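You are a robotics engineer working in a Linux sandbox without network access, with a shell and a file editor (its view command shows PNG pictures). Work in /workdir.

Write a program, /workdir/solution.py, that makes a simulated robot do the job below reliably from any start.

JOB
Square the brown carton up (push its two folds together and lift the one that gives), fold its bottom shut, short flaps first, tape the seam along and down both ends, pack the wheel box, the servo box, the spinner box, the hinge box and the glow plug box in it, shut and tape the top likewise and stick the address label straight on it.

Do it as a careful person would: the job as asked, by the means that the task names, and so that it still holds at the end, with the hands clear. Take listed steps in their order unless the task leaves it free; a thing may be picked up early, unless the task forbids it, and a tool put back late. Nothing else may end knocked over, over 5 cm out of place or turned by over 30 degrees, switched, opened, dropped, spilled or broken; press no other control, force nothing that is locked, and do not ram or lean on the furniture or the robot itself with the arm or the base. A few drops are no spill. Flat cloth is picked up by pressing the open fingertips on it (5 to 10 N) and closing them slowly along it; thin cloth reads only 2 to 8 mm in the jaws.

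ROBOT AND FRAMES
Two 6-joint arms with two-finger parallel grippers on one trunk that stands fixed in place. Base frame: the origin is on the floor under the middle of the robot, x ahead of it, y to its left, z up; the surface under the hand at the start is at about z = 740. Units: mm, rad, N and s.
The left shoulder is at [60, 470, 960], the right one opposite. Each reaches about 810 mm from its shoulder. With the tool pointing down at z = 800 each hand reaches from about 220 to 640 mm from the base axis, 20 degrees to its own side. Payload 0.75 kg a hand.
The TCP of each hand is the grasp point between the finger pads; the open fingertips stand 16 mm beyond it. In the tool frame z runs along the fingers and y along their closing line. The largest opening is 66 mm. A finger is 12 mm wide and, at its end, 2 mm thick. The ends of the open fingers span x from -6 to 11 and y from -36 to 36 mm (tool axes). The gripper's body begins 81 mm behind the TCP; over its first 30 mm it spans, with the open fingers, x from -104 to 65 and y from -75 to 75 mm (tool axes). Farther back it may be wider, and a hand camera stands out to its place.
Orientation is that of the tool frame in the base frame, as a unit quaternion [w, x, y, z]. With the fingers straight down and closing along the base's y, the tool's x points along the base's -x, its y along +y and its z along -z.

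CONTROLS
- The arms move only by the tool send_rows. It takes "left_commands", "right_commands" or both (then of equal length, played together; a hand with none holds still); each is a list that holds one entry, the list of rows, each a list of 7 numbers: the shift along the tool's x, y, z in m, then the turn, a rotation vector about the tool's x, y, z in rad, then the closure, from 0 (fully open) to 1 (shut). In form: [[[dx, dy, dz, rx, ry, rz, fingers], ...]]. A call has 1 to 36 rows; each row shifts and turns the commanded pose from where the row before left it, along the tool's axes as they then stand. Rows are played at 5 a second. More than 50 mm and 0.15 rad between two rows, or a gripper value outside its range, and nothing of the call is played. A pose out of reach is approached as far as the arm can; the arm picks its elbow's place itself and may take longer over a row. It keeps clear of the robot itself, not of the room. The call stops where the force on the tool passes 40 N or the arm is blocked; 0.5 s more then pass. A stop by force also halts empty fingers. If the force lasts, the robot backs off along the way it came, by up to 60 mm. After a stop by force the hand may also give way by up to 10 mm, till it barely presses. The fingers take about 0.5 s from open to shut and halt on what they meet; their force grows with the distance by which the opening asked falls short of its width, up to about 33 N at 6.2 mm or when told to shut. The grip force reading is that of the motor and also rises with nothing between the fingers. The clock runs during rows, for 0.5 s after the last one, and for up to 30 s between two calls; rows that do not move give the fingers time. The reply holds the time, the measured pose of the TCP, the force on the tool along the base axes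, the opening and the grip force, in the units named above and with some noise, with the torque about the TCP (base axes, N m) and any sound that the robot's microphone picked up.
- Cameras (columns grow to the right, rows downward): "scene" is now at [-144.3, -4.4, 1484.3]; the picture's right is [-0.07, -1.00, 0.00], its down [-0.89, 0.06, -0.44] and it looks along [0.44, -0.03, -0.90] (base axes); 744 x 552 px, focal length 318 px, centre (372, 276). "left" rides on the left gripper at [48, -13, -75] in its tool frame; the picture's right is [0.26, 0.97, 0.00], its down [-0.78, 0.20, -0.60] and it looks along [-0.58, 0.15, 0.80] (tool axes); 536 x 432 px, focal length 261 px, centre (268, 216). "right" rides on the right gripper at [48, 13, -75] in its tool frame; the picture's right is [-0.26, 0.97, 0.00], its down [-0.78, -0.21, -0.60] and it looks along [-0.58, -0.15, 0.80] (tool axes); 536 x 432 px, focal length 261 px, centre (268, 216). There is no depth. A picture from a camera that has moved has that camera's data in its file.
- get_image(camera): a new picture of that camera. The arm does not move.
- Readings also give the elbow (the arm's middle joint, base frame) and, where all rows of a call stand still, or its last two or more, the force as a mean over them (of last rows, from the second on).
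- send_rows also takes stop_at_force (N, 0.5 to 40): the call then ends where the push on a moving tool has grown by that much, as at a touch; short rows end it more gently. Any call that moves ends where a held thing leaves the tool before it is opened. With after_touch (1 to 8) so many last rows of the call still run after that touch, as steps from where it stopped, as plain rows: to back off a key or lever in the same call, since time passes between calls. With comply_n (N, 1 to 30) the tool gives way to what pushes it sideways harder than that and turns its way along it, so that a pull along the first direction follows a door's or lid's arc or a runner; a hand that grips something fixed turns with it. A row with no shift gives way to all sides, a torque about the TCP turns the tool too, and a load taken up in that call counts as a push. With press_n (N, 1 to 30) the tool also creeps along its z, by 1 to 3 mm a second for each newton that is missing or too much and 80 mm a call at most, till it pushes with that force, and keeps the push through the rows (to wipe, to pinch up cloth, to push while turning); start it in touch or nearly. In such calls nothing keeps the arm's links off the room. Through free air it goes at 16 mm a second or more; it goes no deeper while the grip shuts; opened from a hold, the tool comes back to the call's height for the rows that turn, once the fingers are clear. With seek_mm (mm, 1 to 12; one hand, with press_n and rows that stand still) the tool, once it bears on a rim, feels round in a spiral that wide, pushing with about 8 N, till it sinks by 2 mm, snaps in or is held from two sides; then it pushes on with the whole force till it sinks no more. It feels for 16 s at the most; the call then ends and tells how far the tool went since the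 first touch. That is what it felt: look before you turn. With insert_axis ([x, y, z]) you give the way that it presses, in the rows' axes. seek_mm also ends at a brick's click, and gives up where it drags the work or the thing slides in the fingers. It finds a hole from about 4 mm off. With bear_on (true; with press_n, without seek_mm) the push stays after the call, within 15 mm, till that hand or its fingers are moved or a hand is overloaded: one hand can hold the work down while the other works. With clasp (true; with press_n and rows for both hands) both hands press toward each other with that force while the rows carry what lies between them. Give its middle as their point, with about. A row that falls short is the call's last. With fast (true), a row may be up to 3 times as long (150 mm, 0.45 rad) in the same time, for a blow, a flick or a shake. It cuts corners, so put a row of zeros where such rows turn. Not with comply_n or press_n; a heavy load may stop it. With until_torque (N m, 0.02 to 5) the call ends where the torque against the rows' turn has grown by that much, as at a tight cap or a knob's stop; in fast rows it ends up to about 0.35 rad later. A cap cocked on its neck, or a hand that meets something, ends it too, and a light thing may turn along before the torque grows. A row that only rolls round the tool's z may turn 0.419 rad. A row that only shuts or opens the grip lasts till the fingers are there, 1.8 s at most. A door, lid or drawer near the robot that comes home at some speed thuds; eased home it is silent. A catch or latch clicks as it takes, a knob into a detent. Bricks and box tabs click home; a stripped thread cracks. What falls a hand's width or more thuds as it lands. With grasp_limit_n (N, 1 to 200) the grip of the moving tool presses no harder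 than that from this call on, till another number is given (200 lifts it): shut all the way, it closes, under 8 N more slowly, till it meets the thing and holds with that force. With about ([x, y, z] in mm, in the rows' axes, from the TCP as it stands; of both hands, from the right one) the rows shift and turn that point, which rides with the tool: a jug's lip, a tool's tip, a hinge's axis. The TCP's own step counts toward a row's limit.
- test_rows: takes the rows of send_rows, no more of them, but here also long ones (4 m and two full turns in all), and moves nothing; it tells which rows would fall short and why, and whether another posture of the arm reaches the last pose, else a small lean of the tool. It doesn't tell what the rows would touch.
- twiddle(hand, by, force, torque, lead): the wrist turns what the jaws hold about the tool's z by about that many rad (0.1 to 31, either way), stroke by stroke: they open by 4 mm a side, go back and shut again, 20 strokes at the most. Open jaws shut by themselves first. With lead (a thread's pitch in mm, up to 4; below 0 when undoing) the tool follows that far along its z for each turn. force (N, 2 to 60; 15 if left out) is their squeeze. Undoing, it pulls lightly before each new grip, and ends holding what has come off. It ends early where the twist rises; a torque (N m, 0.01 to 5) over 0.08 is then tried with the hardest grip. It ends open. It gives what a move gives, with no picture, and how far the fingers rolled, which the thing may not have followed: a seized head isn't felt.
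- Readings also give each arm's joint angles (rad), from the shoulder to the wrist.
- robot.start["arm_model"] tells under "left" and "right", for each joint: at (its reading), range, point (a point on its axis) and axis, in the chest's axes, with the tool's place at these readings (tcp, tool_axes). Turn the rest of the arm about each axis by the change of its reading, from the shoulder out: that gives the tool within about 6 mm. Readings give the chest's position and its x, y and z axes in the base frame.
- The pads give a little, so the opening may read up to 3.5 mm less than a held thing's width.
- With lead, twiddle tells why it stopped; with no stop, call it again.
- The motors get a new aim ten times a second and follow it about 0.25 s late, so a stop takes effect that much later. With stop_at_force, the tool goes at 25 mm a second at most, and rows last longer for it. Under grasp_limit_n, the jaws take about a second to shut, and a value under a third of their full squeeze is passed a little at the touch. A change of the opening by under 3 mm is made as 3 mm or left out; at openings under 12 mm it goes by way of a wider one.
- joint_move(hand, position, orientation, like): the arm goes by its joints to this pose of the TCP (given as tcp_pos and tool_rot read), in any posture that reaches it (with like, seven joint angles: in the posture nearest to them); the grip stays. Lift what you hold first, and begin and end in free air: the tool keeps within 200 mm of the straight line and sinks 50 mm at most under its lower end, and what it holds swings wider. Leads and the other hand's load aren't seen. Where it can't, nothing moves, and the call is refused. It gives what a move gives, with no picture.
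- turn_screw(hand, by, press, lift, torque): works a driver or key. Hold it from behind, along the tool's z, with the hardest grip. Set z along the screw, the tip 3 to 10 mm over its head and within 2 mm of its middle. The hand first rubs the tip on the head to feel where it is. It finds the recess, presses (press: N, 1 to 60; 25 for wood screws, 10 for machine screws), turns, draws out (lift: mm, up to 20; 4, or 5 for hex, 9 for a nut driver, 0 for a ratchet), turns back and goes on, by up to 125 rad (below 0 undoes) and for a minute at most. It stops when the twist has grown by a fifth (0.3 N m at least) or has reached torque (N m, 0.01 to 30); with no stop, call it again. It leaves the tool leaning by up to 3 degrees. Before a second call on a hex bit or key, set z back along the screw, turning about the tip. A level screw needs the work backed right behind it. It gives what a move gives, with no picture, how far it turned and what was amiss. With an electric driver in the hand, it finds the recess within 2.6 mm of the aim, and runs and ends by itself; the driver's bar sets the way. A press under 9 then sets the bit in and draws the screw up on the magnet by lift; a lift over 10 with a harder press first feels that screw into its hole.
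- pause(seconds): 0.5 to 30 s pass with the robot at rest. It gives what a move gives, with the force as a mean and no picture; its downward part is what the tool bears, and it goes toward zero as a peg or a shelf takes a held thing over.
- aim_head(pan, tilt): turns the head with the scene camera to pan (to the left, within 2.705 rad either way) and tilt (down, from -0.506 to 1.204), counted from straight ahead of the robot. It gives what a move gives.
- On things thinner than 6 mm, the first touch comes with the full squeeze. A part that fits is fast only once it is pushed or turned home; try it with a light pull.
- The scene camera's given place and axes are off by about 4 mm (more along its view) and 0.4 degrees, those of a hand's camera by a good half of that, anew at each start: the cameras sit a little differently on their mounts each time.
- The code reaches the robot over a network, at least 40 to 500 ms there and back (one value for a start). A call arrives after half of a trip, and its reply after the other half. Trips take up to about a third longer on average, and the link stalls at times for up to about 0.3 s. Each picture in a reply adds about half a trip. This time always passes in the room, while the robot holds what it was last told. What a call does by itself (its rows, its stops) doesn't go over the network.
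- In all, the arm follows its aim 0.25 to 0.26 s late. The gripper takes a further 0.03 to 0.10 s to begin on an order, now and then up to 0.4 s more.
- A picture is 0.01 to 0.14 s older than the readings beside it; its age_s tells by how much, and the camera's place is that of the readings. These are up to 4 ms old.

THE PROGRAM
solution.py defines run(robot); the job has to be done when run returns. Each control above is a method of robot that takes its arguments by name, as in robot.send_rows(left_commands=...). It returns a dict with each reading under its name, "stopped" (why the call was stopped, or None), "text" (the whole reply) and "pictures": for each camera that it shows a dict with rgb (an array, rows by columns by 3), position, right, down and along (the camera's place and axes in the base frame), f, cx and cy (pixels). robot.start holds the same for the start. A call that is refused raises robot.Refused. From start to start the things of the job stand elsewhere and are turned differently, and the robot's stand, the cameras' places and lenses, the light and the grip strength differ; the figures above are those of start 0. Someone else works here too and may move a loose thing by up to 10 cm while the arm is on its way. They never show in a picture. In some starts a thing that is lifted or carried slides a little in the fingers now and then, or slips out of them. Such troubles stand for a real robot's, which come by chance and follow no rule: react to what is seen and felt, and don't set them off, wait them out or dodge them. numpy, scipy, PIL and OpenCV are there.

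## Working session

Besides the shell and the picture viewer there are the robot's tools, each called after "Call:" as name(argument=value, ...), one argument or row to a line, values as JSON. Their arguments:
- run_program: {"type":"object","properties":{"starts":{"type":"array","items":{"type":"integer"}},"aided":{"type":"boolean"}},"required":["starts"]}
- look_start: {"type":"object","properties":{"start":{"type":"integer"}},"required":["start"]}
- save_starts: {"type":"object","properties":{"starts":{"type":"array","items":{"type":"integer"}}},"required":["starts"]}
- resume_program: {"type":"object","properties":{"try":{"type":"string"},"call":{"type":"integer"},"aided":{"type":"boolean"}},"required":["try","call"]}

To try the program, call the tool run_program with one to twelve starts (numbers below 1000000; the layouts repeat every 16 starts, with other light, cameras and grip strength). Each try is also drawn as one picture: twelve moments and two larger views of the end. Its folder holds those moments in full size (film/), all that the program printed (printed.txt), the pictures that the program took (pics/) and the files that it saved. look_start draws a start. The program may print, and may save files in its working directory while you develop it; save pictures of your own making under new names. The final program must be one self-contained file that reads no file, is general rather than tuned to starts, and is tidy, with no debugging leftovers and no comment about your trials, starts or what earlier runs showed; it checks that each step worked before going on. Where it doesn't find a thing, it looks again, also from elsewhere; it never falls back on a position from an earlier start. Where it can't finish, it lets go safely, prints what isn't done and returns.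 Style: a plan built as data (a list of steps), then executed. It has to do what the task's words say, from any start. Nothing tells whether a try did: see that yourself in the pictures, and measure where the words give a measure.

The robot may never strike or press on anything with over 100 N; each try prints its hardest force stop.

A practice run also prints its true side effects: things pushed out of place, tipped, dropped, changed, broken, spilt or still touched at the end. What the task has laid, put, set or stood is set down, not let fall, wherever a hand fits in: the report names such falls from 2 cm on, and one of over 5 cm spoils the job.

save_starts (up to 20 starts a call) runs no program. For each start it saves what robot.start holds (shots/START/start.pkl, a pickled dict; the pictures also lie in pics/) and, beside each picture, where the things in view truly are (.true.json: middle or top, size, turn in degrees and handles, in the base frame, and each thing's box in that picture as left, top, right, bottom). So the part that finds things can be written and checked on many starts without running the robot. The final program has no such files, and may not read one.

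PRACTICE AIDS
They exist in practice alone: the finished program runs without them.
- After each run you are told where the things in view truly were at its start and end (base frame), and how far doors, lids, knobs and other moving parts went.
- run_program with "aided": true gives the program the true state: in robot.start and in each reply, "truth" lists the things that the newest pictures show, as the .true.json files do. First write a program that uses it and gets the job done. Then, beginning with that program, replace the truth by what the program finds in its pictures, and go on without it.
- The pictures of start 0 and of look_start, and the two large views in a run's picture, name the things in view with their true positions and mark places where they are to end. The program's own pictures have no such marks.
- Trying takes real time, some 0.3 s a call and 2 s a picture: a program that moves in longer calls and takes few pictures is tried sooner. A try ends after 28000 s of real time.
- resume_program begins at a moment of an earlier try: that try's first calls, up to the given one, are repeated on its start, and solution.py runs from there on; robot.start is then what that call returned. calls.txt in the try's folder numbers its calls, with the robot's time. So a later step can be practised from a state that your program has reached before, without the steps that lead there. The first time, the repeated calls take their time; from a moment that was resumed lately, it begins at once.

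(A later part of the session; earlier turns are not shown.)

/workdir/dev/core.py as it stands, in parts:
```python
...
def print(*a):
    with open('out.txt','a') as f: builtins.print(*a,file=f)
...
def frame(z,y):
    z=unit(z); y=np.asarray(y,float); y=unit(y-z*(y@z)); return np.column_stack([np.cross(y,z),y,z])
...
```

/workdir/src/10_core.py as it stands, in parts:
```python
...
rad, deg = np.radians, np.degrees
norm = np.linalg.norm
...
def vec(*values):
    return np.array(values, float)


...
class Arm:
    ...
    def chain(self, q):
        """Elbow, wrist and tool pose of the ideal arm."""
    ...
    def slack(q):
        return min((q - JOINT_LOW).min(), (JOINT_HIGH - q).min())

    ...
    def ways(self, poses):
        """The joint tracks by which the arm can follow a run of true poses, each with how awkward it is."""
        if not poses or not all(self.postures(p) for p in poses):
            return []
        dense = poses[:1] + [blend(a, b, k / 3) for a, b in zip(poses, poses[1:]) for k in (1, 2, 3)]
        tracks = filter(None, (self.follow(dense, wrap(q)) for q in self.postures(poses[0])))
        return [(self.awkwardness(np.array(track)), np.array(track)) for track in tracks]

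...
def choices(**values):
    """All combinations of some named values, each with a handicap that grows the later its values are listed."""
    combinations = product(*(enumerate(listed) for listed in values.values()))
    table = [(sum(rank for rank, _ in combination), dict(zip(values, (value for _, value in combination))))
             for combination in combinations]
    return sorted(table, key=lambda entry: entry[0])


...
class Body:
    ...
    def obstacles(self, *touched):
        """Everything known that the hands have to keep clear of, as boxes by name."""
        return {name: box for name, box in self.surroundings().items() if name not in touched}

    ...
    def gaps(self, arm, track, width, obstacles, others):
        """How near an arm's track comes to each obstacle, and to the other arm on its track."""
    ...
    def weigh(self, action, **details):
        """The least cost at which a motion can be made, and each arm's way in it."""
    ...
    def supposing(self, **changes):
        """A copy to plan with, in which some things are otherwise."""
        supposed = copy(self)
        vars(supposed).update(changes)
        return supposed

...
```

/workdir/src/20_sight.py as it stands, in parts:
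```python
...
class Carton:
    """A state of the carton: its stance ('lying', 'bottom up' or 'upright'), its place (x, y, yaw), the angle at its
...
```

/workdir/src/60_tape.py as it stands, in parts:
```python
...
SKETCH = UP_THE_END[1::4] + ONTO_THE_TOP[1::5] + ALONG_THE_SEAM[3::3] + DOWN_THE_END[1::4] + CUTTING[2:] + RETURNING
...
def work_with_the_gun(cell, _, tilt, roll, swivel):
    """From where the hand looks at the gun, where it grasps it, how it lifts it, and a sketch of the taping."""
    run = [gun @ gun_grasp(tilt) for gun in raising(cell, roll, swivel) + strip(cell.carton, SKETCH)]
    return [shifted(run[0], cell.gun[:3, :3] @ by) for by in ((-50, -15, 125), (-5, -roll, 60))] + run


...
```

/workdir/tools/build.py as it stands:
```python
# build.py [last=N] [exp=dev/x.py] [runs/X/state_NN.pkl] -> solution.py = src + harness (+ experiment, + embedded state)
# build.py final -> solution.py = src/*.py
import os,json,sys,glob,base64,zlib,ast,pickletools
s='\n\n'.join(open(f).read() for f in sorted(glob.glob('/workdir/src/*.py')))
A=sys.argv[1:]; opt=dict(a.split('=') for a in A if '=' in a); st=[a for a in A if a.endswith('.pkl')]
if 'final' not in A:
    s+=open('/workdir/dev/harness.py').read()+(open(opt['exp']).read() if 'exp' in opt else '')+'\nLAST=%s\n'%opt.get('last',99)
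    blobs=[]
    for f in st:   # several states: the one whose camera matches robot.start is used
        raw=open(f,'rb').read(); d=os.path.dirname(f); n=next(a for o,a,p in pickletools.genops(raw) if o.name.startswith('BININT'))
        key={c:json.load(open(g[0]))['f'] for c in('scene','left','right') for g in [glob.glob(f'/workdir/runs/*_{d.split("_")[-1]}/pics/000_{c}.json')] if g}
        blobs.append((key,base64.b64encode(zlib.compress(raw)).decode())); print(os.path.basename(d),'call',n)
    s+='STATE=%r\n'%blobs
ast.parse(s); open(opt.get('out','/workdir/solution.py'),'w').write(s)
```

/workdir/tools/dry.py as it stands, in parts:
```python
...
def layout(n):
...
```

```bash
cd /workdir && cat src/40_cell.py src/50_carton.py; cat tools/scan.py
```

```text
# ---------------------------------------------------------------- the robot with what it knows of the bench

HEAD_PAN, HEAD_TILT = -0.1, 0.9
FRONT_EDGE, LEFT_EDGE, LEAFLET_FOOT = -170, 595, 145  # in the mat's frame

# From where (x, y, z) a hand's camera looks at which point (x, y) of the mat, y toward the arm's own side, and
# the camera's roll in degrees. They differ so that every joint's zero shows.
OUTLOOKS = [(-110, 150, 290, 30, 50, -160), (-180, 330, 310, -90, 200, -140), (-40, 340, 230, -90, 90, -70),
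            (-170, 190, 240, -10, 80, -50), (-130, 190, 280, -40, 190, 50), (-110, 120, 300, -50, 30, 80),
            (-170, 350, 270, 10, 200, 70), (-30, 380, 280, 10, 30, 120)]


class Cell(Body):
    """Looks for the things of the job and remembers where they are."""

    def __init__(self, robot):
        super().__init__(robot)
        self.mounts = {arm: View(robot.start['pictures'][arm.side], arm).mount for arm in self.arms}
        self.head_errors = np.zeros(6)
        self.greys = {}
        self.doubtful = self.mat = self.carton = self.gun = self.gun_place = self.label = self.label_on_top = None
        self.boxes = {}  # those on the bench: frame and size as they lie
        self.attempt = 0  # how often the present step has failed

    @property
    def taping_place(self):
        """Where the right arm can run the gun over the carton, clear of the leaflet and of the bench's front edge."""
        return vec(np.clip(380, self.mat[0, 3] - 85, self.mat[0, 3] - 20), -90, rad(135))

    @property
    def packing_place(self):
        """Where the left arm can reach all over the carton's floor."""
        x, shoulder = np.clip(355, self.mat[0, 3] - 85, self.mat[0, 3] - 20), self.left.shoulder
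        return vec(x, shoulder[1] - np.sqrt(540 ** 2 - (x - shoulder[0]) ** 2), rad(67))

    def leaflet(self, thickness):
        return block((0, -210, 0), (thickness, 210, 320), self.mat @ pose((LEAFLET_FOOT, 20, 0), rot_y(0.42)))

    def surroundings(self):
        known = super().surroundings()
        if self.mat is not None:
            known['leaflet'] = self.leaflet(80)
            known['wall'] = block((275, -1500, 0), (600, 1500, 1500), self.mat)
            known['side table'] = block((-400, -1400, 0), (300, -660, 110), self.mat)
        if self.carton:
            known['carton'] = self.carton.bounds
        if self.gun is not None and self.right.held != 'tape gun':
            known['gun handle'] = block((-58, -12, -GUN_HEIGHT), (80, 12, 18), self.gun)
            known['gun head'] = block((76, -46, -GUN_HEIGHT), (250, 82, 27), self.gun)
        if self.label is not None:
            known['feeder'] = block(FEEDER[0, 0], FEEDER[0, -1], self.label)
            known['label'] = block(-LABEL_HALF - Z, LABEL_HALF + Z, self.label)
        for name, (frame, lie) in self.boxes.items():
            if name != self.left.held:
                known[name] = block(lie * (-0.5, -0.5, 0), lie * (0.5, 0.5, 1), frame)
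        return known

    def look(self, arm=None):
        """A view from an arm's camera, or from the head."""
        camera, self.trail = arm.side if arm else 'scene', []
        picture = self.call('get_image', camera=camera)['pictures'][camera]
        centres, radii = zip(*(each.balls(each.joints) for each in self.arms))
        view = View(picture, arm, (np.vstack(centres), np.concatenate(radii)))
        if self.mat is not None:
            view.screens = (STAND, self.leaflet(20))
        if not arm:
            view.pose = view.placed(self.head_errors)
            view.doubtful = view.doubtful if self.doubtful is None else self.doubtful
        return view.balance(self.greys[camera]) if camera in self.greys else view

    def camera_at(self, arm, eye, target, roll):
        """The tool pose from which the hand's camera looks at a target."""
        return pose(eye, tool_axes(target - eye, y=heading(roll))) @ inverse(self.mounts[arm])

    def park(self, *arms):
        """Takes empty hands up and to the sides, out of the head's view of the bench."""
        spots = {arm: [pose((330, -arm.sign * 420, 1080), tool_axes(-Z, x=x)) for x in (-X, arm.sign * Y, X)]
                 for arm in arms or self.arms if not arm.held and gap(arm.goal, pose((330, -arm.sign * 420, 1080)))[0] > 5}
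        self.visit(spots)

    def hands_are_clear(self):
        return all(not arm.held and min(self.gaps(arm, arm.joints[None], None, self.obstacles(), ()).values()) > 30
                   for arm in self.arms)

    def find(self, name, finder, arm, near):
        """What a finder makes of the head's view; failing that, with the hands out of the way; failing that, of an
        arm's views from several sides of a point."""
        def views():
            yield self.look()
            self.park()
            yield self.look()
            toward = yaw_of(arm.shoulder - near)
            for turn in (0, 0.8, -0.8):
                eye = near + 130 * heading(toward + turn) + 300 * Z
                if not arm.held and self.visit({arm: [self.camera_at(arm, eye, near, toward + turn + roll)
                                                      for roll in (PI, 2, -2, 0)]}, {arm: FULL_OPENING}):
                    yield self.look(arm)

        for view in views():
            found = finder(view)
            if found is not None:
                return found
        raise Trouble(f'the {name} is not to be seen')

    def see_carton(self, *others):
        """Finds the carton, which is about as it is taken to be, or in one of some other states."""
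        self.carton = self.find('carton', lambda view: find_carton(view, (self.carton, *others)),
                                self.right, self.carton.base[:3, 3])
        return self.carton

    def carton_stays(self):
        """Whether the carton is still where it was last seen; if not, it is found again."""
        seen = self.carton.fitted(self.look())
        distance, angle = gap(seen.frame, self.carton.frame)
        if seen.support > 0.55 and distance < 7 and angle < 0.07:
            return True
        self.park()
        self.see_carton()
        return False

    def box_in(self, view, name, region):
        if self.carton:
            view.doubtful = np.maximum(view.doubtful, view.covered_by(self.carton.shape, 3))
        return find_box(view, name, region, self.mat)

    def see_box(self, name, view=None):
        region = self.mat @ pose((60, 200, 0)), (260, 420)
        self.boxes[name] = (view and self.box_in(view, name, region)) or self.find(
            name, lambda seen: self.box_in(seen, name, region), self.left, apply(self.mat, (0, 380, 0)))

    def see_gun(self):
        def anywhere(view):
            found = (find_gun(view, (self.mat @ pose((60, y, 0)), (230, 170))) for y in (-440, -600, -250, -60))
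            return next((frame for frame in found if frame is not None), None)

        self.gun = self.find('tape gun', anywhere, self.right, apply(self.mat, (90, -440, 0)))

    def see_label(self):
        region = self.mat @ pose((120, -320, 0)), (170, 100)
        self.label = self.find('label', lambda view: find_label(view, region), self.right, region[0][:3, 3])

    def approach(self, action, stays=None, **details):
        """Swings to the start of the best ways and looks whether the thing to be handled (the carton, unless another
        look is given) stays where it was. Plans anew if not. Returns the ways, with their runs brought up to date."""
        for _ in range(3):
            ways, self.trail = self.choose(action, **details), []
            self.swing(ways, dict.fromkeys(ways, action.width))
            if (stays or self.carton_stays)():
                return {arm: way._replace(run=action.make(self, arm, **way.option)) for arm, way in ways.items()}
        raise Trouble(f'the {action.touched[0]} keeps turning up elsewhere')


def survey(cell):
    """Finds the mat and the flat carton, and calibrates the cameras and arms by them."""
    for arm in cell.arms:
        cell.anchor(arm)
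    cell.call('aim_head', pan=HEAD_PAN, tilt=HEAD_TILT)
    cell.park()
    scene = cell.look()
    cell.greys['scene'] = bench_grey([scene])
    cell.mat = find_mat(scene.balance(cell.greys['scene']))
    cell.carton = Carton('lying', plan_of(cell.mat), FLAT)
    if cell.carton.sought(scene).support < 0.5:
        raise Trouble('the flat carton is not to be seen')
    cell.carton = cell.carton.sought(scene)
    views = []
    for x, y, z, to_x, to_y, roll in OUTLOOKS:
        x = max(x, 235 - cell.mat[0, 3])  # nearer than that, a hand would meet its own shoulder
        spots = {arm: [cell.camera_at(arm, apply(cell.mat, (x, -arm.sign * y, z)),
                                      apply(cell.mat, (to_x, -arm.sign * to_y, 0)), -arm.sign * rad(roll))]
                 for arm in cell.arms}
        views += [cell.look(arm) for arm in cell.visit(spots)]
    for arm in cell.arms:
        cell.greys[arm.side] = bench_grey([view for view in views if view.arm is arm])
    views = [scene] + [view.balance(cell.greys[view.arm.side]) for view in views]
    cell.mat, errors, agreeing = calibrate(views, cell.mat, cell.carton.plan)
    if agreeing['scene'] < 80 or min(agreeing[arm.side] for arm in cell.arms) < 400:
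        raise Trouble('the cameras do not agree on the mat')
    cell.head_errors = errors['scene']
    for arm in cell.arms:
        arm.errors = errors[arm.side]
    cell.park()


def find_things(cell):
    """Finds the things of the job, and notes what else looks like card to the head."""
    scene = cell.look()
    cell.see_carton()
    for name in BOXES:
        cell.see_box(name, scene)
    cell.see_gun()
    cell.gun_place = cell.gun
    cell.see_label()
    drawings = (cardlike(scene) > 0.3) & (scene.covered_by(cell.carton.shape, 4) == 0)
    drawings &= scene.covered_by(apply(cell.leaflet(20)[0], SIGNS * cell.leaflet(20)[1])[None]) > 0
    cell.doubtful = np.float32(cv2.dilate(np.uint8(drawings), np.ones((7, 7), np.uint8)))
# ---------------------------------------------------------------- squaring the carton up

TIP = vec(2.5, 0, 17)  # the middle of the shut fingertips in the tool frame
PUSH = 30  # the force reading in N at which the folds are pressed together hard enough

# The angle at the left fold, how far the tips press in (inf: by the whole push), the share of the sideways shift, speed.
OPENING = [(2, -8, 0, 40), (2, -8, 0, 40), (2, np.inf, 0, 25), (2, np.inf, 0, 25), (17, np.inf, 0, 40),
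           (17, np.inf, 0, 40), (25, 9, 0, 80), (35, 5, 0.15, 80), (45, 3, 0.35, 80), (60, 2, 0.7, 80), (75, 2, 1, 80), (90, 2, 1, 80)]
# Card springs back, so it is then bent on past square by raising the left fold about the bottom right one.
OVERBENDING = [0, 10, 20, 30, 40, 46]


def opening_keys(carton):
    start = deg(carton.corner)
    return OPENING if start < 8 else [(start, -8, 0, 40), (start, 6, 0, 30)] + [k for k in OPENING if k[0] > start + 5]


@motion(BOTH, 0, shared=choices(offset=(0, -18, 18, -34, 34)), facing=(1, -1), skew=(0, -15, 15))
def push_on_the_folds(cell, arm, offset, skew, facing, level=0, deepest=12):
    """The shut hands feel for the bench beside the folds, push the folds together, raise the right one and bend the
    carton on. The level corrects a hand's height; deepest is how far the tips press in."""
    carton = cell.carton
    frame = carton.base @ pose((0, (WIDTH * np.cos(carton.corner) - LENGTH) / 2, 0))
    shift = np.clip(apply(frame, LENGTH / 2 * Y)[1] - max(-85, cell.mat[1, 3] - 70), -50, 110)

    def tip(left, right):
        y, z, tilt = left if arm is cell.left else right
        along = rot_z(rad(skew)) @ vec(0, arm.sign * np.sin(rad(tilt)), -np.cos(rad(tilt)))
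        return frame @ tool_at(vec(offset, y, z + level), tool_axes(along, x=facing * heading(rad(skew))),
                               TIP + 2 * arm.sign * facing * Y)

    def opened(angle, press, share):
        press = min(press, deepest)
        fold = vec(-share * shift - WIDTH * np.cos(rad(angle)), CARD + WIDTH * np.sin(rad(angle)))
        push = press * unit(vec(LENGTH - share * shift, CARD) - fold) + (0, 2 * (angle < 20))
        return tip((LENGTH - share * shift - press, np.interp(angle, (17, 30, 45), (1.5, 5, 9)),
                    np.interp(angle, (60, 90), (31, 43))), (*(fold + push), np.interp(angle, (45, 90), (40, 55))))

    def bent(angle, out=0, up=0):
        return tip((LENGTH * np.cos(rad(angle)) + 1.5 + out - shift, LENGTH * np.sin(rad(angle)) + 17.5 + up,
                    np.interp(angle, (0, 20), (45, 60))), (-1.5 - out - shift, WIDTH + 4.5 + 0.6 * up, 60))

    side, rise = -WIDTH * np.cos(carton.corner) - 12, WIDTH * np.sin(carton.corner)
    heights = ((60, 60), (-4, -4), (7, 16)) if carton.corner < rad(8) else [(z, z + rise) for z in (60, 7, 7)]
    run = [tip((LENGTH + 12, left, 31), (side, right, 40)) for left, right in heights]
    run += [opened(*key[:3]) for key in opening_keys(carton)]
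    run += [bent(angle) for angle in OVERBENDING + OVERBENDING[-2:0:-1]]
    return run + [bent(2, 3, -4), bent(0, 20, 6), bent(0, 50, 46)]


def square_up(cell):
    def revise(**changes):
        for arm, way in ways.items():
            option = {**way.option, **{name: values[arm] for name, values in changes.items()}}
            ways[arm] = way._replace(option=option, run=push_on_the_folds.make(cell, arm, **option))

    ways, first = cell.approach(push_on_the_folds), 2
    speeds = [0, 60, 60] + [key[3] for key in opening_keys(cell.carton)] + [50, 50, 50, 70, 70, 70]
    cell.move(legs(ways, 1, 2), speed=60, dwell=2)
    if cell.carton.corner < rad(8):
        tips = {arm: apply(arm.at, TIP + 2 * arm.sign * way.option['facing'] * Y) for arm, way in ways.items()}
        revise(level={arm: np.clip(tip[2] - BENCH - 2.2, -6, 8) for arm, tip in tips.items()})
        deepest, missing = 0, 12
        while missing > 3 and deepest < 20:
            deepest += missing / 3
            revise(deepest=dict.fromkeys(ways, deepest))
            cell.move(legs(ways, first, 6), speed=speeds[first:6], dwell=1)
            first, missing = 5, PUSH + 3 * cell.attempt - max(norm(arm.force) for arm in ways)
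    cell.move(legs(ways, first, len(speeds)), speed=speeds[first:])
    middle = np.mean([apply(way.run[-2], TIP) for way in ways.values()], 0)
    middle -= ways[cell.left].option['offset'] * cell.carton.base[:3, 0]
    cell.carton = Carton('lying', (*middle[:2], cell.carton.plan[2]), rad(86))
    cell.wait(16)
    cell.move(legs(ways, len(speeds)), speed=85)


def is_squared(cell):
    return cell.see_carton(*(cell.carton.but(corner=corner) for corner in (1.1, 0.7, 0.35, FLAT))).corner > rad(78)


@motion('right', 0, facing=(1, -1), tilt=(0, -12), turn=(0, 90))
def nudge_of_the_flat_carton(cell, _, offset, travel, facing, tilt, turn):
    axes = tool_axes(np.tan(rad(tilt)) * Y - Z, x=facing * heading(rad(turn)))
    edge = -(LENGTH + WIDTH) / 2 - 2 - 7 * bool(turn)
    return [cell.carton.base @ tool_at(vec(offset, edge + y, z), axes, TIP)
            for y, z in ((-12, 70), (-12, 4), (travel, 4), (travel - 10, 70))]


def nudged(carton, offset, travel):
    """The flat carton after a push on its right edge, some way from the middle."""
    share = travel / (offset ** 2 + 120 ** 2)
    return carton.but(plan=plan_of(carton.base @ pose(120 ** 2 * share * Y, rot_z(offset * share))))


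def needed_nudge(cell):
    """The push that gives both hands room at the flat carton's folds, or None if they have it."""
    def cost(nudge):
        supposed = cell.supposing(boxes={}, carton=nudged(cell.carton, **nudge))
        return supposed.weigh(push_on_the_folds)[0] + nudge['travel'] / 15 + 40 * max(0, -supposed.carton.plan[2] - 0.05)

    if cell.carton.corner > FLAT or cost({'offset': 0, 'travel': 0}) < 22:
        return None
    return min((nudge for _, nudge in choices(offset=(-90, -45, 0), travel=(40, 70, 100))), key=cost)


def nudge_carton(cell, nudge):
    ways = cell.approach(nudge_of_the_flat_carton, **nudge)
    cell.move(legs(ways, 1, 2), speed=80)
    cell.settle(cell.right)
    cell.move(legs(ways, 2), speed=[50, 120])
    cell.carton = nudged(cell.carton, **nudge)
    cell.park()
    cell.see_carton()


# ---------------------------------------------------------------- moving the carton

@motion('right', 44, tilt=(15, 25, 35), lag=(10, 17), swerve=(20, 10, 30), facing=(1, -1))
def lift_by_the_flap(cell, _, tilt, lag, swerve, facing):
    """The hand pinches the upper flap at the lying carton's mouth and tips it up about its far lower edge."""
    carton, place = cell.carton, cell.taping_place
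    side = WIDTH / 2 * heading(carton.corner)
    edge, pinch = side + vec(0, CARD, -126), -side + vec(10, -CARD / 2, 110)
    first, last = apply(carton.frame, edge), apply(carton.but(stance='bottom up', plan=place).frame, edge)
    last -= 24 * heading(place[2] - rad(105))  # the flap bends and slides in the fingers, and lets the carton run ahead
    room = cell.mat[0, 3] + LEAFLET_FOOT - first[0]

    def raised(angle, lift):
        share = ramp(angle, np.interp(room, (20, 70), (8, 28)), 85)
        yaw = rot_z(carton.plan[2] + share * (place[2] - PI / 2 - carton.plan[2]))
        held = tool_at(first + share * (last - first) + lift * Z, yaw @ rot_y(rad(angle)) @ LYING, edge)
        hand = yaw @ rot_y(rad(np.clip(angle, tilt, 90 - lag)))
        return pose(apply(held, pinch), hand @ tool_axes(heading(rad(swerve)), y=facing * Z))

    grasp, end = raised(0, 0), raised(90, 0)
    return ([shifted(grasp, -50 * grasp[:3, 2]), grasp] + [raised(angle, 10) for angle in range(15, 91, 15)]
            + [end, shifted(end, -45 * end[:3, 2])])


def stand_up(cell):
    if cell.carton.stance != 'lying':
        return shift_carton(cell, cell.taping_place)
    arm, ways = cell.right, cell.approach(lift_by_the_flap)
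    cell.move(legs(ways, 1, 2), speed=80)
    cell.pinch('flap', {arm: 7.5}, 6.5)
    cell.move(legs(ways, 2, -1), speed=[150] * 6 + [50])
    cell.carton = cell.carton.but(stance='bottom up', plan=cell.taping_place, flaps=(0, 0, 0, 0))
    cell.grip({arm: 36})
    cell.move(legs(ways, -1))


def stands_at(cell, place):
    return norm(cell.carton.plan[:2] - place[:2]) < 22 and abs(wrap(cell.carton.plan[2] - place[2])) < rad(9)


def is_stood_up(cell):
    fallen = cell.carton.but(stance='lying', plan=cell.carton.plan - (0, 0, PI / 2))
    return cell.see_carton(*[fallen] * (cell.carton.stance != 'lying')).stance != 'lying' and stands_at(cell, cell.taping_place)


@motion(BOTH, 40, facing=(1, -1), lean=(0, 15, -15, 30, -30))
def carry_by_the_flaps(cell, arm, place, facing, lean):
    """Both hands pinch the upright short flaps and slide the carton to a place."""
    def pinch(frame, up=0):
        axes = rot_z(cell.carton.corner - PI / 2) @ tool_axes(-Z - np.tan(rad(lean)) * Y, y=facing * X)
        return frame @ pose((-arm.sign * (LENGTH + CARD) / 2, 0, 108 + up), axes)

    first, last = cell.carton.frame, cell.carton.but(plan=place).frame
    return ([pinch(first, 55), pinch(first)] + [pinch(blend(first, last, k / 4), 4) for k in range(5)]
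            + [pinch(last), pinch(last, 55)])


def shift_carton(cell, place):
    ways = cell.approach(carry_by_the_flaps, place=place)
    cell.move(legs(ways, 1, 2), speed=100)
    cell.pinch('flaps', dict.fromkeys(cell.arms, 7.5), 6.5)
    cell.move(legs(ways, 2, -1), speed=80)
    cell.carton = cell.carton.but(plan=place)
    cell.grip(dict.fromkeys(cell.arms, 30))
    cell.move(legs(ways, -1))


def bring_to_taping(cell):
    shift_carton(cell, cell.taping_place)


def is_at_taping(cell):
    cell.see_carton()
    return stands_at(cell, cell.taping_place)


# The share of the way, the roll, the height of the grip, the hands' tilt, how far they press, the speed.
TURNING = [(0, 0, 152, 33, -45, 0), (0, 0, 108, 33, -8, 100), (0, 0, 108, 33, 10, 30), (0, 0, 108, 33, 10, 30),
           (0.1, 0, 170, 25, 10, 100), (0.2, 20, 200, 20, 10, 100), (0.3, 50, 205, 12, 10, 120),
           (0.4, 90, 205, 0, 10, 120), (0.5, 130, 205, -12, 10, 120), (0.7, 160, 200, -22, 10, 120),
           (0.9, 180, 160, -28, 10, 120), (1, 180, 108, -33, 10, 100), (1, 180, 80, -33, 10, 40),
           (1, 180, 80, -33, -12, 30)]
DIAGONAL = np.arctan2(WIDTH / 2 + CARD, LENGTH / 2 + CARD)


@motion(BOTH, FULL_OPENING, shared=choices(direction=(1, -1)), steeper=(0, 6, 12))
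def roll_over(cell, arm, direction, steeper):
    """Open fingers take two opposite corners between them, and roll the carton over about that diagonal."""
    first, last = cell.carton.plan - (0, 0, DIAGONAL), cell.packing_place + (0, 0, DIAGONAL)
    out, run = -arm.sign * X, []
    for share, roll, height, tilt, press, _ in TURNING:
        frame = on_bench(*(first + share * (last - first))) @ pose(height * Z, rot_x(direction * rad(roll)))
        axes = tool_axes(-Z * np.tan(rad(tilt + steeper * (share == 0))) - out, x=Z)
        run.append(frame @ tool_at((107.4 - press) * out - arm.sign * 12.4 * Y, axes,
                                   TIP + np.interp(tilt, (-10, 10), (-8.5, 8.5)) * X))
    return run + [shifted(run[-1], -70 * run[-1][:3, 2])]


def turn_over(cell):
    if cell.carton.stance == 'upright':
        return shift_carton(cell, cell.packing_place)
    cell.move(legs(cell.approach(roll_over), 1), speed=[key[5] for key in TURNING[1:]] + [80])
    cell.carton = Carton('upright', cell.packing_place, PI - cell.carton.corner)


def is_upright(cell):
    unturned = Carton('bottom up', cell.taping_place, flaps=[PI / 2] * 4)
    return cell.see_carton(unturned).stance == 'upright' and stands_at(cell, cell.packing_place)


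# ---------------------------------------------------------------- the flaps

SHORT, LONG = [1, 3], [0, 2]

# The flap's angle, the fingertip's distance from its crease and from its middle, the hand's outward tilt and width.
SHORT_FOLD = [(0, 60, 8, 15, 30), (20, 60, 8, 15, 30), (40, 60, 8, 16, 30), (60, 60, 10, 20, 30), (75, 58, 14, 22, 30),
              (90, 56, 18, 22, 22), (110, 55, 25, 17, 14), (130, 55, 25, 13, 14), (145, 55, 25, 8, 14),
              (160, 55, 25, 3, 14), (172, 55, 25, 0, 14)]


def on_flap(out, angle, radius, off=0):
    """A point off a flap's outer face in the carton's frame, given the side it is on and its fold in degrees."""
    hinge = out * (LENGTH / 2, WIDTH / 2, 0) + (SHORT_HINGE if out[0] else LONG_HINGE) * Z
    c, s = np.cos(rad(angle)), np.sin(rad(angle))
    return hinge + radius * (c * Z - s * out) + (CARD + off) * (c * out + s * Z)


def leading_edge(tilt, angle, facing):
    """The edge of the fingertips that meets a flap which is folded by an angle, with the hand tilted outward."""
    return TIP + 8.5 * facing * np.interp(tilt + angle, (80, 100), (1, -1)) * X


def with_flaps(carton, which, angle):
    flaps = carton.flaps.copy()
    flaps[which] = rad(angle)
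    return carton.but(flaps=flaps)


@motion(BOTH, 30, side=(1, -1), lean=(22, 29))
def short_fold(cell, arm, deepest, side, lean):
    """The fingers go astride a short flap and push it with the outer one's pad, for on their slippery ends the open
    carton would shear away. They take it so far down that it springs back no higher than level."""
    out, start = -arm.sign * X, max(0, deg(cell.carton.flaps[SHORT].min()))

    def pad(angle, radius, aside, tilt, width, off=0):
        axes = tool_axes(np.tan(rad(lean)) * side * Y - Z - np.tan(rad(tilt)) * out, x=-side * Y)
        point = on_flap(out, np.clip(angle, start, deepest), radius, off) + aside * side * Y
        return cell.carton.frame @ tool_at(point, axes, TIP + (8.5, width / 2 * np.sign(axes[:, 1] @ out), 0))

    folding = [pad(*key) for key in SHORT_FOLD]
    astride = pad(*SHORT_FOLD[0], off=11)
    return [shifted(astride, 45 * Z), astride] + folding + folding[-2:4:-1] + [shifted(folding[5], 70 * Z)]


def fold_short_flaps(cell, deepest, hold):
    ways, count = cell.approach(short_fold, deepest=deepest), 2 + len(SHORT_FOLD)
    widths = [short_fold.width] + [key[4] for key in SHORT_FOLD]
    cell.move(legs(ways, 1, count), speed=[90] + [55] * 9 + [40] * 2, widths=dict.fromkeys(ways, widths))
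    cell.wait(hold)
    cell.carton = with_flaps(cell.carton, SHORT, 92)
    cell.move(legs(ways, count), speed=90)


def short_flaps_are_in(cell, *_):
    missed = (with_flaps(cell.carton, which, 5) for which in (SHORT[:1], SHORT[1:], SHORT))
    return cell.see_carton(*missed).flaps[SHORT].min() > rad(55)


@motion(BOTH, 0, facing=(1, -1), tilt=(3, 10, 18), lean=(0, -10, -20))
def long_fold(cell, arm, facing, tilt, lean):
    out = arm.sign * Y
    start = min(deg(cell.carton.flaps[0 if arm is cell.right else 2]), 30)
    keys = [(start, 100, 30), (start, 62, 20)]
    keys += [(start + share * (60 - start), 60 - 8 * share, 0) for share in (0, 0.25, 0.5, 0.75, 1)]
    keys += [(80, 48, 0), (97, 48, 0), (45, 55, 15), (20, 100, 25)]
    tilt, lean = (40 - tilt, lean) if arm is cell.right else (22 - tilt / 2, 45 + lean)
    axes = tool_axes(-Z - np.tan(rad(tilt)) * out - np.tan(rad(lean)) * X, x=-facing * out)
    return [cell.carton.frame @ tool_at(on_flap(out, *key), axes, leading_edge(tilt, key[0], facing)) for key in keys]


def fold_long_flaps(cell):
    ways = cell.approach(long_fold)
    cell.move(legs(ways, 1, -2), speed=[100, 60] + [50] * 4 + [40] * 2, dwell=8)
    cell.carton = with_flaps(cell.carton, LONG, 46)
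    cell.move(legs(ways, -2), speed=[80, 120])


def long_flaps_are_in(cell):
    return cell.see_carton().flaps[LONG].min() > rad(30)


@motion(BOTH, 0, lean=(28, 22, 34, 40))
def push_outward(cell, arm, lean):
    out = -arm.sign * Y
    keys = [(0, 115, 22), (0, 58, 22), (0, 58, 4), (20, 58, 3), (40, 58, 2), (60, 58, 0), (80, 58, 0), (95, 58, 0),
            (95, 58, 0), (95, 58, 0), (70, 58, 0), (45, 62, 10), (15, 125, 10)]
    return [cell.carton.frame @ tool_at(
        on_flap(out, -angle, radius, -CARD - off),
        tool_axes(arm.sign * np.tan(rad(lean)) * X - Z - np.interp(angle, (60, 120), (0.16, 0)) * out, x=arm.sign * X),
        TIP) for angle, radius, off in keys]


def spread_long_flaps(cell):
    """Bends the long flaps outward, to make room for a hand in the carton."""
    cell.move(legs(cell.approach(push_outward), 1), speed=[80] * 6 + [40] * 3 + [100] * 3)
    cell.carton = with_flaps(cell.carton, LONG, -50)


def long_flaps_are_out(cell):
    return cell.see_carton(with_flaps(cell.carton, LONG, -10)).flaps[LONG].max() < rad(-36)
import sys; sys.path.insert(0,'/workdir/tools')
from dry import *
for n in map(int,sys.argv[1:]):
    c=layout(n); m=c.mat[:2,3]; print('####',n,m,'label',c.label[:2,3]); x=np.clip(355,m[0]-85,m[0]-20); c.packing_place=vec(x,470-np.sqrt(540**2-(x-60)**2),rad(67))
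    x0=np.clip(380,m[0]-75,m[0]-20)
    for x,az in((x0,135),(x0,127),(x0-15,135)):
      for y in(-150,-120,-90,-60,-30):
        p=vec(x,y,rad(az)); d=c.supposing(boxes={},taping_place=p,carton=Carton('bottom up',p)); u=d.supposing(carton=Carton('upright',p)); k=d.supposing(carton=Carton('upright',c.packing_place))
        l=d.supposing(carton=Carton('lying',(c.carton.plan[0],max(-85,m[1]-70),c.carton.plan[2]),rad(86)))
        r=[l.weigh(lift_by_the_flap)[0],d.weigh(first_fold)[0],d.weigh(deep_fold,deepest=172)[0],d.weigh(long_fold)[0],d.weigh(work_with_the_gun)[0],u.weigh(work_with_the_gun)[0],d.weigh(roll_over)[0],k.weigh(carry_by_the_flaps,place=p)[0]]
        print(x,y,az,' '.join('%4.0f'%v for v in r),' sum %.0f'%sum(r),flush=True)
```

```bash
cd /workdir && cat tools/st.py; cat tools/dryall; cat tools/dry.py | head -60
```

```text
# helper: from st import *; c=state('064_start15','05')  -> cell with dry Body (no robot)
import sys,os
_a=sys.argv; sys.argv=['dry']; exec(open('/workdir/tools/dry.py').read().split("if __name__=='__main__'")[0]); sys.argv=_a
def state(run,nn):
    G['register'](); n,number,k,c=pickle.load(open(f'/workdir/runs/{run}/state_{nn}.pkl','rb'))
    class Rb: Refused=KeyError; n=0; t=0; k=0
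    c.robot=Rb(); return c
#!/bin/bash
cd /workdir/tools; (python3 dry.py 0 1 2 3 4 5 6 7 > /tmp/a.txt 2>&1 &  python3 dry.py 8 9 10 11 12 13 14 15 > /tmp/b.txt 2>&1; wait); cat /tmp/a.txt /tmp/b.txt | grep -v 'joint_move\|deepest\|work_with_the_gun' | sed 's/  */ /g; s/, name: .*} cost/} cost/' | cut -c1-190
# dry.py [layouts...]: kinematic dry run of the plan with perfect perception; prints chosen ways and troubles
import sys,os,pickle,subprocess,time
sys.path.insert(0,'/workdir/tools'); from surv import load,MATS,START
subprocess.run(['python3','/workdir/tools/build.py','out=/tmp/dry_%d.py'%os.getpid()]); os.chdir('/tmp')
G={'__name__':'sol'}; exec(open('/tmp/dry_%d.py'%os.getpid()).read(),G); globals().update({k:v for k,v in G.items() if k not in('load','__name__')})
LOG=[]; G['log']=lambda *a:LOG.append(' '.join(map(str,a))); G['save']=lambda *a:None
def put(a,q): a.aim=a.joints=np.array(q); a.read_pose=a.ideal(q)
def play(self,tracks,widths=None):
    n=max(len(t) for t in tracks.values()); self.robot.t+=n*.2+.8
    for a,t in tracks.items():
        t=np.array(t); j=np.abs(np.diff(t,axis=0,prepend=[a.aim])).max()
        if j>.9: LOG.append(f'   JUMP {a.side} {j:.2f}')
        put(a,t[-1]); w=(widths or {}).get(a)
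        if w is not None:
            a.width=min(66,float(np.ravel(w)[-1]))
            if a.width==0 and n==4:
                tip=apply(a.goal,TIP); a.width=2.5
                for k,(f,lie) in self.boxes.items():
                    if norm(tip-f[:3,3])<45: a.width=lie[int(abs(a.goal[:3,1]@f[:3,1])>.7)]-2
                if norm(tip-apply(self.gun,HELD_AT))<30: a.width=21.6
def call(self,c,**k):
    self.robot.t+=k.get('seconds',0)
def byj(self,a,q): put(a,q); LOG.append('   joint_move '+a.side); self.robot.t+=2
Body.play=play; Body.call=call; Body.go_by_joints=byj; Body.settle=lambda *a,**k:None
Cell.look=lambda s,a=None:None; Cell.see_carton=lambda s,*a:s.carton; Cell.carton_stays=lambda s:True
Cell.see_box=Cell.see_gun=Cell.see_label=lambda *a:None; Cell.box_in=lambda s,v,n,r:s.boxes[n]
G["shows_tape"]=lambda *a,**k:True; G["find_gun"]=G["find_label"]=lambda *a:None
_ch=Body.choose
def why(self,action,**det):
    try: return _ch(self,action,**det)
    except Trouble:
        make,sides,width,touched,shared,options=action; arms=[getattr(self,k) for k in sides]; obstacles=self.obstacles(*touched)
        for _,common in shared[:2]:
          for a in arms:
            for _,o in options[:int(os.environ.get('N',6))]:
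                run=make(self,a,**o,**common,**det); W=a.ways(run)
                if not run: continue
                if W: LOG.append(f'  why {a.side[0]} {o} '+' | '.join('awk %.0f '%w+str({k:round(v) for k,v in self.gaps(a,t,width,obstacles,[self.other(a).aim] if len(arms)==1 else ()).items() if v<0}) for w,t in W)); continue
                bad=[i for i,p in enumerate(run) if not a.postures(p)]
                if bad: LOG.append(f'  why {a.side[0]} {o} out of reach at {bad}'); continue
                out=[]
                for q in a.postures(run[0]):
                    q=wrap(q); dense=run[:1]+[blend(x,y,k/3) for x,y in zip(run,run[1:]) for k in(1,2,3)]
                    for i,p in enumerate(dense):
                        q=min([q+wrap(k-q) for k in a.postures(p)] or [q*9],key=lambda k:np.abs(k-q).sum())
                        if a.slack(q)<.02: out.append(f'limit at {i/3:.1f} {q.round(2).tolist()}'); break
                LOG.append(f'  why {a.side[0]} {o} {out}')
        raise
Body.choose=why
def layout(n):
    from lay import things
    try: T=load(n)[2]
    except Exception: T={**load({7:2,11:2,13:2}[n])[2],**things(n)}
    S=START(n)
    class Rb: start=S; Refused=KeyError; n=0; t=0; k=0
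    c=Cell(Rb()); c.mat=on_bench(*MATS[n],0); t=things(n)['brown carton']
    c.carton=Carton('lying',(*(vec(*t['centre'])+75*heading(rad(t['yaw'])))[:2],rad(t['yaw']+90)),FLAT)
    for k in BOXES: c.boxes[k]=on_bench(*things(n)[k]['centre'][:2],rad(things(n)[k]['yaw'])),BOXES[k][0]
    t=T.get('blue tape gun',{}); c.gun=pose(t['handles'][0],rot_z(rad(t['yaw']))) if 'handles' in t and n not in(7,11,13) else pose(vec(*MATS[n],0)+(-53,-458,769),rot_z(rad(5)))
    c.gun_place=c.gun; t=T['address label']; c.label=pose(t['centre'],rot_z(rad(t['yaw']+90))); c.park(); return c
```

```bash
cd /workdir && cat > /tmp/s1.py <<'EOF'
exec(open('/workdir/tools/st.py').read())
def reach(a,track): return np.array([norm((a.chain(q)[1]-a.shoulder)[:2]) for q in track])
for n in map(int,sys.argv[1:]):
    c=layout(n); m=c.mat[:2,3]; print('####',n,m,'gun',c.gun[:2,3].round())
    x0=np.clip(380,m[0]-85,m[0]-20)
    for y,az in((-90,135),(-115,135),(-90,140),(-115,140),(-105,143)):
        p=vec(x0,y,rad(az)); line=f'{x0:.0f} {y} {az} '
        for tilt in (30,23,16):
          for st in('bottom up','upright'):
            d=c.supposing(boxes={},carton=Carton(st,p))
            cost,w=d.weigh(work_with_the_gun._replace(options=choices(tilt=[tilt],roll=(0,5,9),swivel=(10,30))))
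            if not w: line+=' |   none       '; continue
            w=w[d.right]; r=reach(d.right,w.track); line+=f' | {cost:4.0f} r{r.max():.0f} s{d.right.slack(w.track):.2f}'
        print(line,flush=True)
EOF
python3 /tmp/s1.py 0 2 3 14 15 10
```

```text
#### 0 [ 365. -185.] gun [ 312. -686.]
345 -90 135  |   15 r559 s0.39 |   21 r559 s0.31 |   18 r534 s0.49 |   none        |   none        |   none       
345 -115 135  |   14 r535 s0.50 |   21 r535 s0.40 |   19 r510 s0.50 |   none        |   none        |   none       
345 -90 140  |   13 r527 s0.52 |   22 r527 s0.43 |   19 r503 s0.50 |   none        |   none        |   none       
345 -115 140  |   14 r503 s0.55 |   22 r503 s0.51 |   19 r478 s0.50 |   none        |   none        |   none       
345 -105 143  |   14 r493 s0.55 |   22 r493 s0.54 |   20 r469 s0.51 |   none        |   none        |   none       
#### 2 [415. -85.] gun [ 362. -543.]
380 -90 135  |   16 r553 s0.29 |   22 r553 s0.29 |   21 r528 s0.24 |   none        |   none        |   none       
380 -115 135  |   16 r528 s0.29 |   23 r528 s0.29 |   21 r503 s0.25 |   none        |   none        |   none       
380 -90 140  |   16 r520 s0.30 |   22 r520 s0.30 |   21 r495 s0.25 |   none        |   none        |   none       
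380 -115 140  |   16 r495 s0.30 |   23 r495 s0.30 |   21 r471 s0.25 |   none        |   none        |   none       
380 -105 143  |   16 r485 s0.30 |   24 r485 s0.30 |   21 r467 s0.26 |   none        |   none        |   none       
#### 3 [465. -35.] gun [ 412. -493.]
380 -90 135  |   19 r553 s0.37 |   23 r553 s0.33 |   21 r528 s0.31 |   none        |   none        |   none       
380 -115 135  |   19 r528 s0.37 |   24 r528 s0.37 |   21 r507 s0.29 |   none        |   none        |   none       
380 -90 140  |   18 r520 s0.37 |   23 r520 s0.37 |   21 r507 s0.29 |   none        |   none        |   none       
380 -115 140  |   19 r495 s0.37 |   24 r495 s0.37 |   21 r507 s0.29 |   none        |   none        |   none       
380 -105 143  |   19 r488 s0.38 |   25 r488 s0.38 |   21 r507 s0.29 |   none        |   none        |   none       
#### 14 [515. -35.] gun [ 468. -486.]
430 -90 135  |   21 r547 s0.18 |   24 r547 s0.18 |   24 r562 s0.09 |   none        |   none        |   none       
430 -115 135  |   21 r543 s0.18 |   25 r543 s0.18 |   25 r562 s0.09 |   none        |   none        |   none       
430 -90 140  |   21 r543 s0.19 |   25 r543 s0.19 |   25 r562 s0.09 |   none        |   none        |   none       
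430 -115 140  |   21 r543 s0.19 |   26 r543 s0.19 |   25 r562 s0.09 |   none        |   none        |   none       
430 -105 143  |   21 r543 s0.19 |   none        |   none        |   none        |   none        |   none       
#### 15 [465.  15.] gun [ 412. -443.]
380 -90 135  |   21 r553 s0.31 |   24 r553 s0.31 |   22 r528 s0.24 |   none        |   none        |   none       
380 -115 135  |   21 r528 s0.31 |   25 r528 s0.31 |   22 r506 s0.24 |   none        |   none        |   none       
380 -90 140  |   21 r520 s0.31 |   24 r520 s0.31 |   22 r506 s0.24 |   none        |   none        |   none       
380 -115 140  |   21 r495 s0.32 |   25 r495 s0.32 |   23 r506 s0.24 |   none        |   none        |   none       
380 -105 143  |   21 r487 s0.32 |   26 r487 s0.32 |   23 r506 s0.24 |   none        |   none        |   none       
#### 10 [ 515. -135.] gun [ 473. -575.]
430 -90 135  |   20 r562 s0.16 |   24 r562 s0.16 |   none        |   none        |   none        |   none       
430 -115 135  |   20 r562 s0.16 |   25 r562 s0.16 |   none        |   none        |   none        |   none       
430 -90 140  |   19 r562 s0.16 |   25 r562 s0.16 |   none        |   none        |   none        |   none       
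430 -115 140  |   20 r562 s0.16 |   26 r562 s0.16 |   none        |   none        |   none        |   none       
430 -105 143  |   20 r562 s0.17 |   none        |   none        |   none        |   none        |   none       
```

```bash
cd /workdir && cat > /tmp/s2.py <<'EOF'
exec(open('/workdir/tools/st.py').read())
def reach(a,track): return np.array([norm((a.chain(q)[1]-a.shoulder)[:2]) for q in track])
c=layout(int(sys.argv[1])); m=c.mat[:2,3]; x0=np.clip(380,m[0]-85,m[0]-20)
for y,az,tilt in((-90,135,30),(-115,140,30)):
    d=c.supposing(boxes={},carton=Carton('upright',vec(x0,y,rad(az)))); a=d.right
    run=work_with_the_gun.make(d,a,tilt,5,10); print(y,az,d.carton.frame[2,3])
    for aw,track in a.ways(run):
        print('awk',aw)
        for i,q in enumerate(track[::3]):
            g=d.gaps(a,q[None],50,d.obstacles(*work_with_the_gun.touched),[d.left.aim])
            print(i,(SKETCH[i-13] if i>=13 else ''),q.round(2).tolist(),'r%.0f'%reach(a,[q])[0],{k:round(v) for k,v in g.items() if v<15})
EOF
python3 /tmp/s2.py 14
```

```text
-90 135 792.0
-115 140 792.0
```

```bash
cd /workdir && sed -i 's/run=work_with_the_gun.make(d,a,tilt,5,10)/o=d.weigh(work_with_the_gun)[1][a].option; print(o); run=work_with_the_gun.make(d,a,**o)/; s/q.round(2).tolist()/(q*100).round().astype(int).tolist()/' /tmp/s2.py; python3 /tmp/s2.py 14
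```

```text
{'tilt': 37, 'roll': 9, 'swivel': 30}
-90 135 792.0
awk 18.2889855068374
0  [-23, 4, 229, 97, 36, 206] r288 {}
1  [-18, 32, 218, 147, 26, 158] r330 {}
2  [-15, 50, 217, 212, 29, 94] r333 {}
3  [-24, 40, 195, 53, 56, 232] r386 {}
4  [-22, 45, 162, 15, 102, 250] r448 {}
5  [-13, 57, 127, -9, 141, 245] r502 {}
6  [-10, 62, 95, -18, 179, 245] r523 {}
7  [0, 61, 74, -35, 195, 195] r514 {}
8  [13, 60, 54, -54, 201, 145] r490 {}
9  [24, 41, 81, -56, 173, 115] r454 {}
10  [33, 23, 111, -51, 137, 87] r418 {}
11  [37, 9, 138, -24, 87, 33] r384 {}
12  [33, 21, 126, 48, 86, -62] r419 {}
13 (-138, -11, 0) [38, 26, 172, 88, 43, -109] r410 {}
14 (-104, 20, 0) [46, 21, 175, 75, 39, -92] r398 {}
15 (-104, 76, 0) [46, 15, 163, 54, 53, -68] r398 {}
16 (-50, 51, 15) [81, 11, 178, -52, 36, 29] r376 {}
17 (108, 54, 35) [141, 42, 144, -114, 97, 86] r464 {}
18 (142, 70, 68) [164, 97, 84, -137, 142, 52] r572 {}
19 (102, 47, 68) [159, 87, 111, -142, 134, 69] r543 {}
20 (100, -14, 68) [156, 83, 122, -140, 125, 84] r527 {}
21 (135, -14, 32) [143, 49, 147, -118, 92, 100] r471 {}
22 (165, -14, 32) [148, 55, 137, -114, 98, 98] r490 {}
23 (190, 24, 20) [142, 43, 143, -101, 85, 99] r466 {}
24 (170, 135, 20) [138, 34, 119, -81, 102, 64] r455 {}
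25 (-160, 135, 0) [33, 20, 136, 52, 78, -68] r419 {}
{'tilt': 37, 'roll': 9, 'swivel': 30}
-115 140 792.0
awk 17.71461132511205
0  [-23, 4, 229, 97, 36, 206] r288 {}
1  [-18, 32, 218, 147, 26, 158] r330 {}
2  [-15, 50, 217, 212, 29, 94] r333 {}
3  [-24, 40, 195, 53, 56, 232] r386 {}
4  [-22, 45, 162, 15, 102, 250] r448 {}
5  [-13, 57, 127, -9, 141, 245] r502 {}
6  [-10, 62, 95, -18, 179, 245] r523 {}
7  [-1, 61, 74, -35, 194, 194] r514 {}
8  [12, 59, 55, -54, 199, 143] r490 {}
9  [23, 40, 82, -55, 170, 111] r453 {}
10  [30, 22, 112, -47, 133, 80] r417 {}
11  [31, 10, 137, -12, 85, 17] r386 {}
12  [27, 26, 118, 59, 96, -76] r433 {}
13 (-138, -11, 0) [31, 29, 167, 96, 55, -124] r421 {}
14 (-104, 20, 0) [38, 22, 172, 90, 51, -114] r404 {}
15 (-104, 76, 0) [38, 17, 160, 70, 63, -91] r404 {}
16 (-50, 51, 15) [72, 6, 185, -12, 29, -18] r360 {}
17 (108, 54, 35) [140, 26, 169, -121, 85, 92] r412 {}
18 (142, 70, 68) [168, 73, 131, -143, 133, 74] r513 {}
19 (102, 47, 68) [162, 68, 148, -150, 127, 87] r485 {}
20 (100, -14, 68) [158, 66, 156, -149, 118, 100] r470 {}
21 (135, -14, 32) [143, 33, 173, -127, 81, 109] r419 {}
22 (165, -14, 32) [149, 38, 165, -123, 87, 108] r435 {}
23 (190, 24, 20) [141, 26, 168, -108, 73, 104] r415 {}
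24 (170, 135, 20) [137, 15, 145, -80, 90, 63] r405 {}
25 (-160, 135, 0) [27, 26, 129, 63, 88, -83] r433 {}
```

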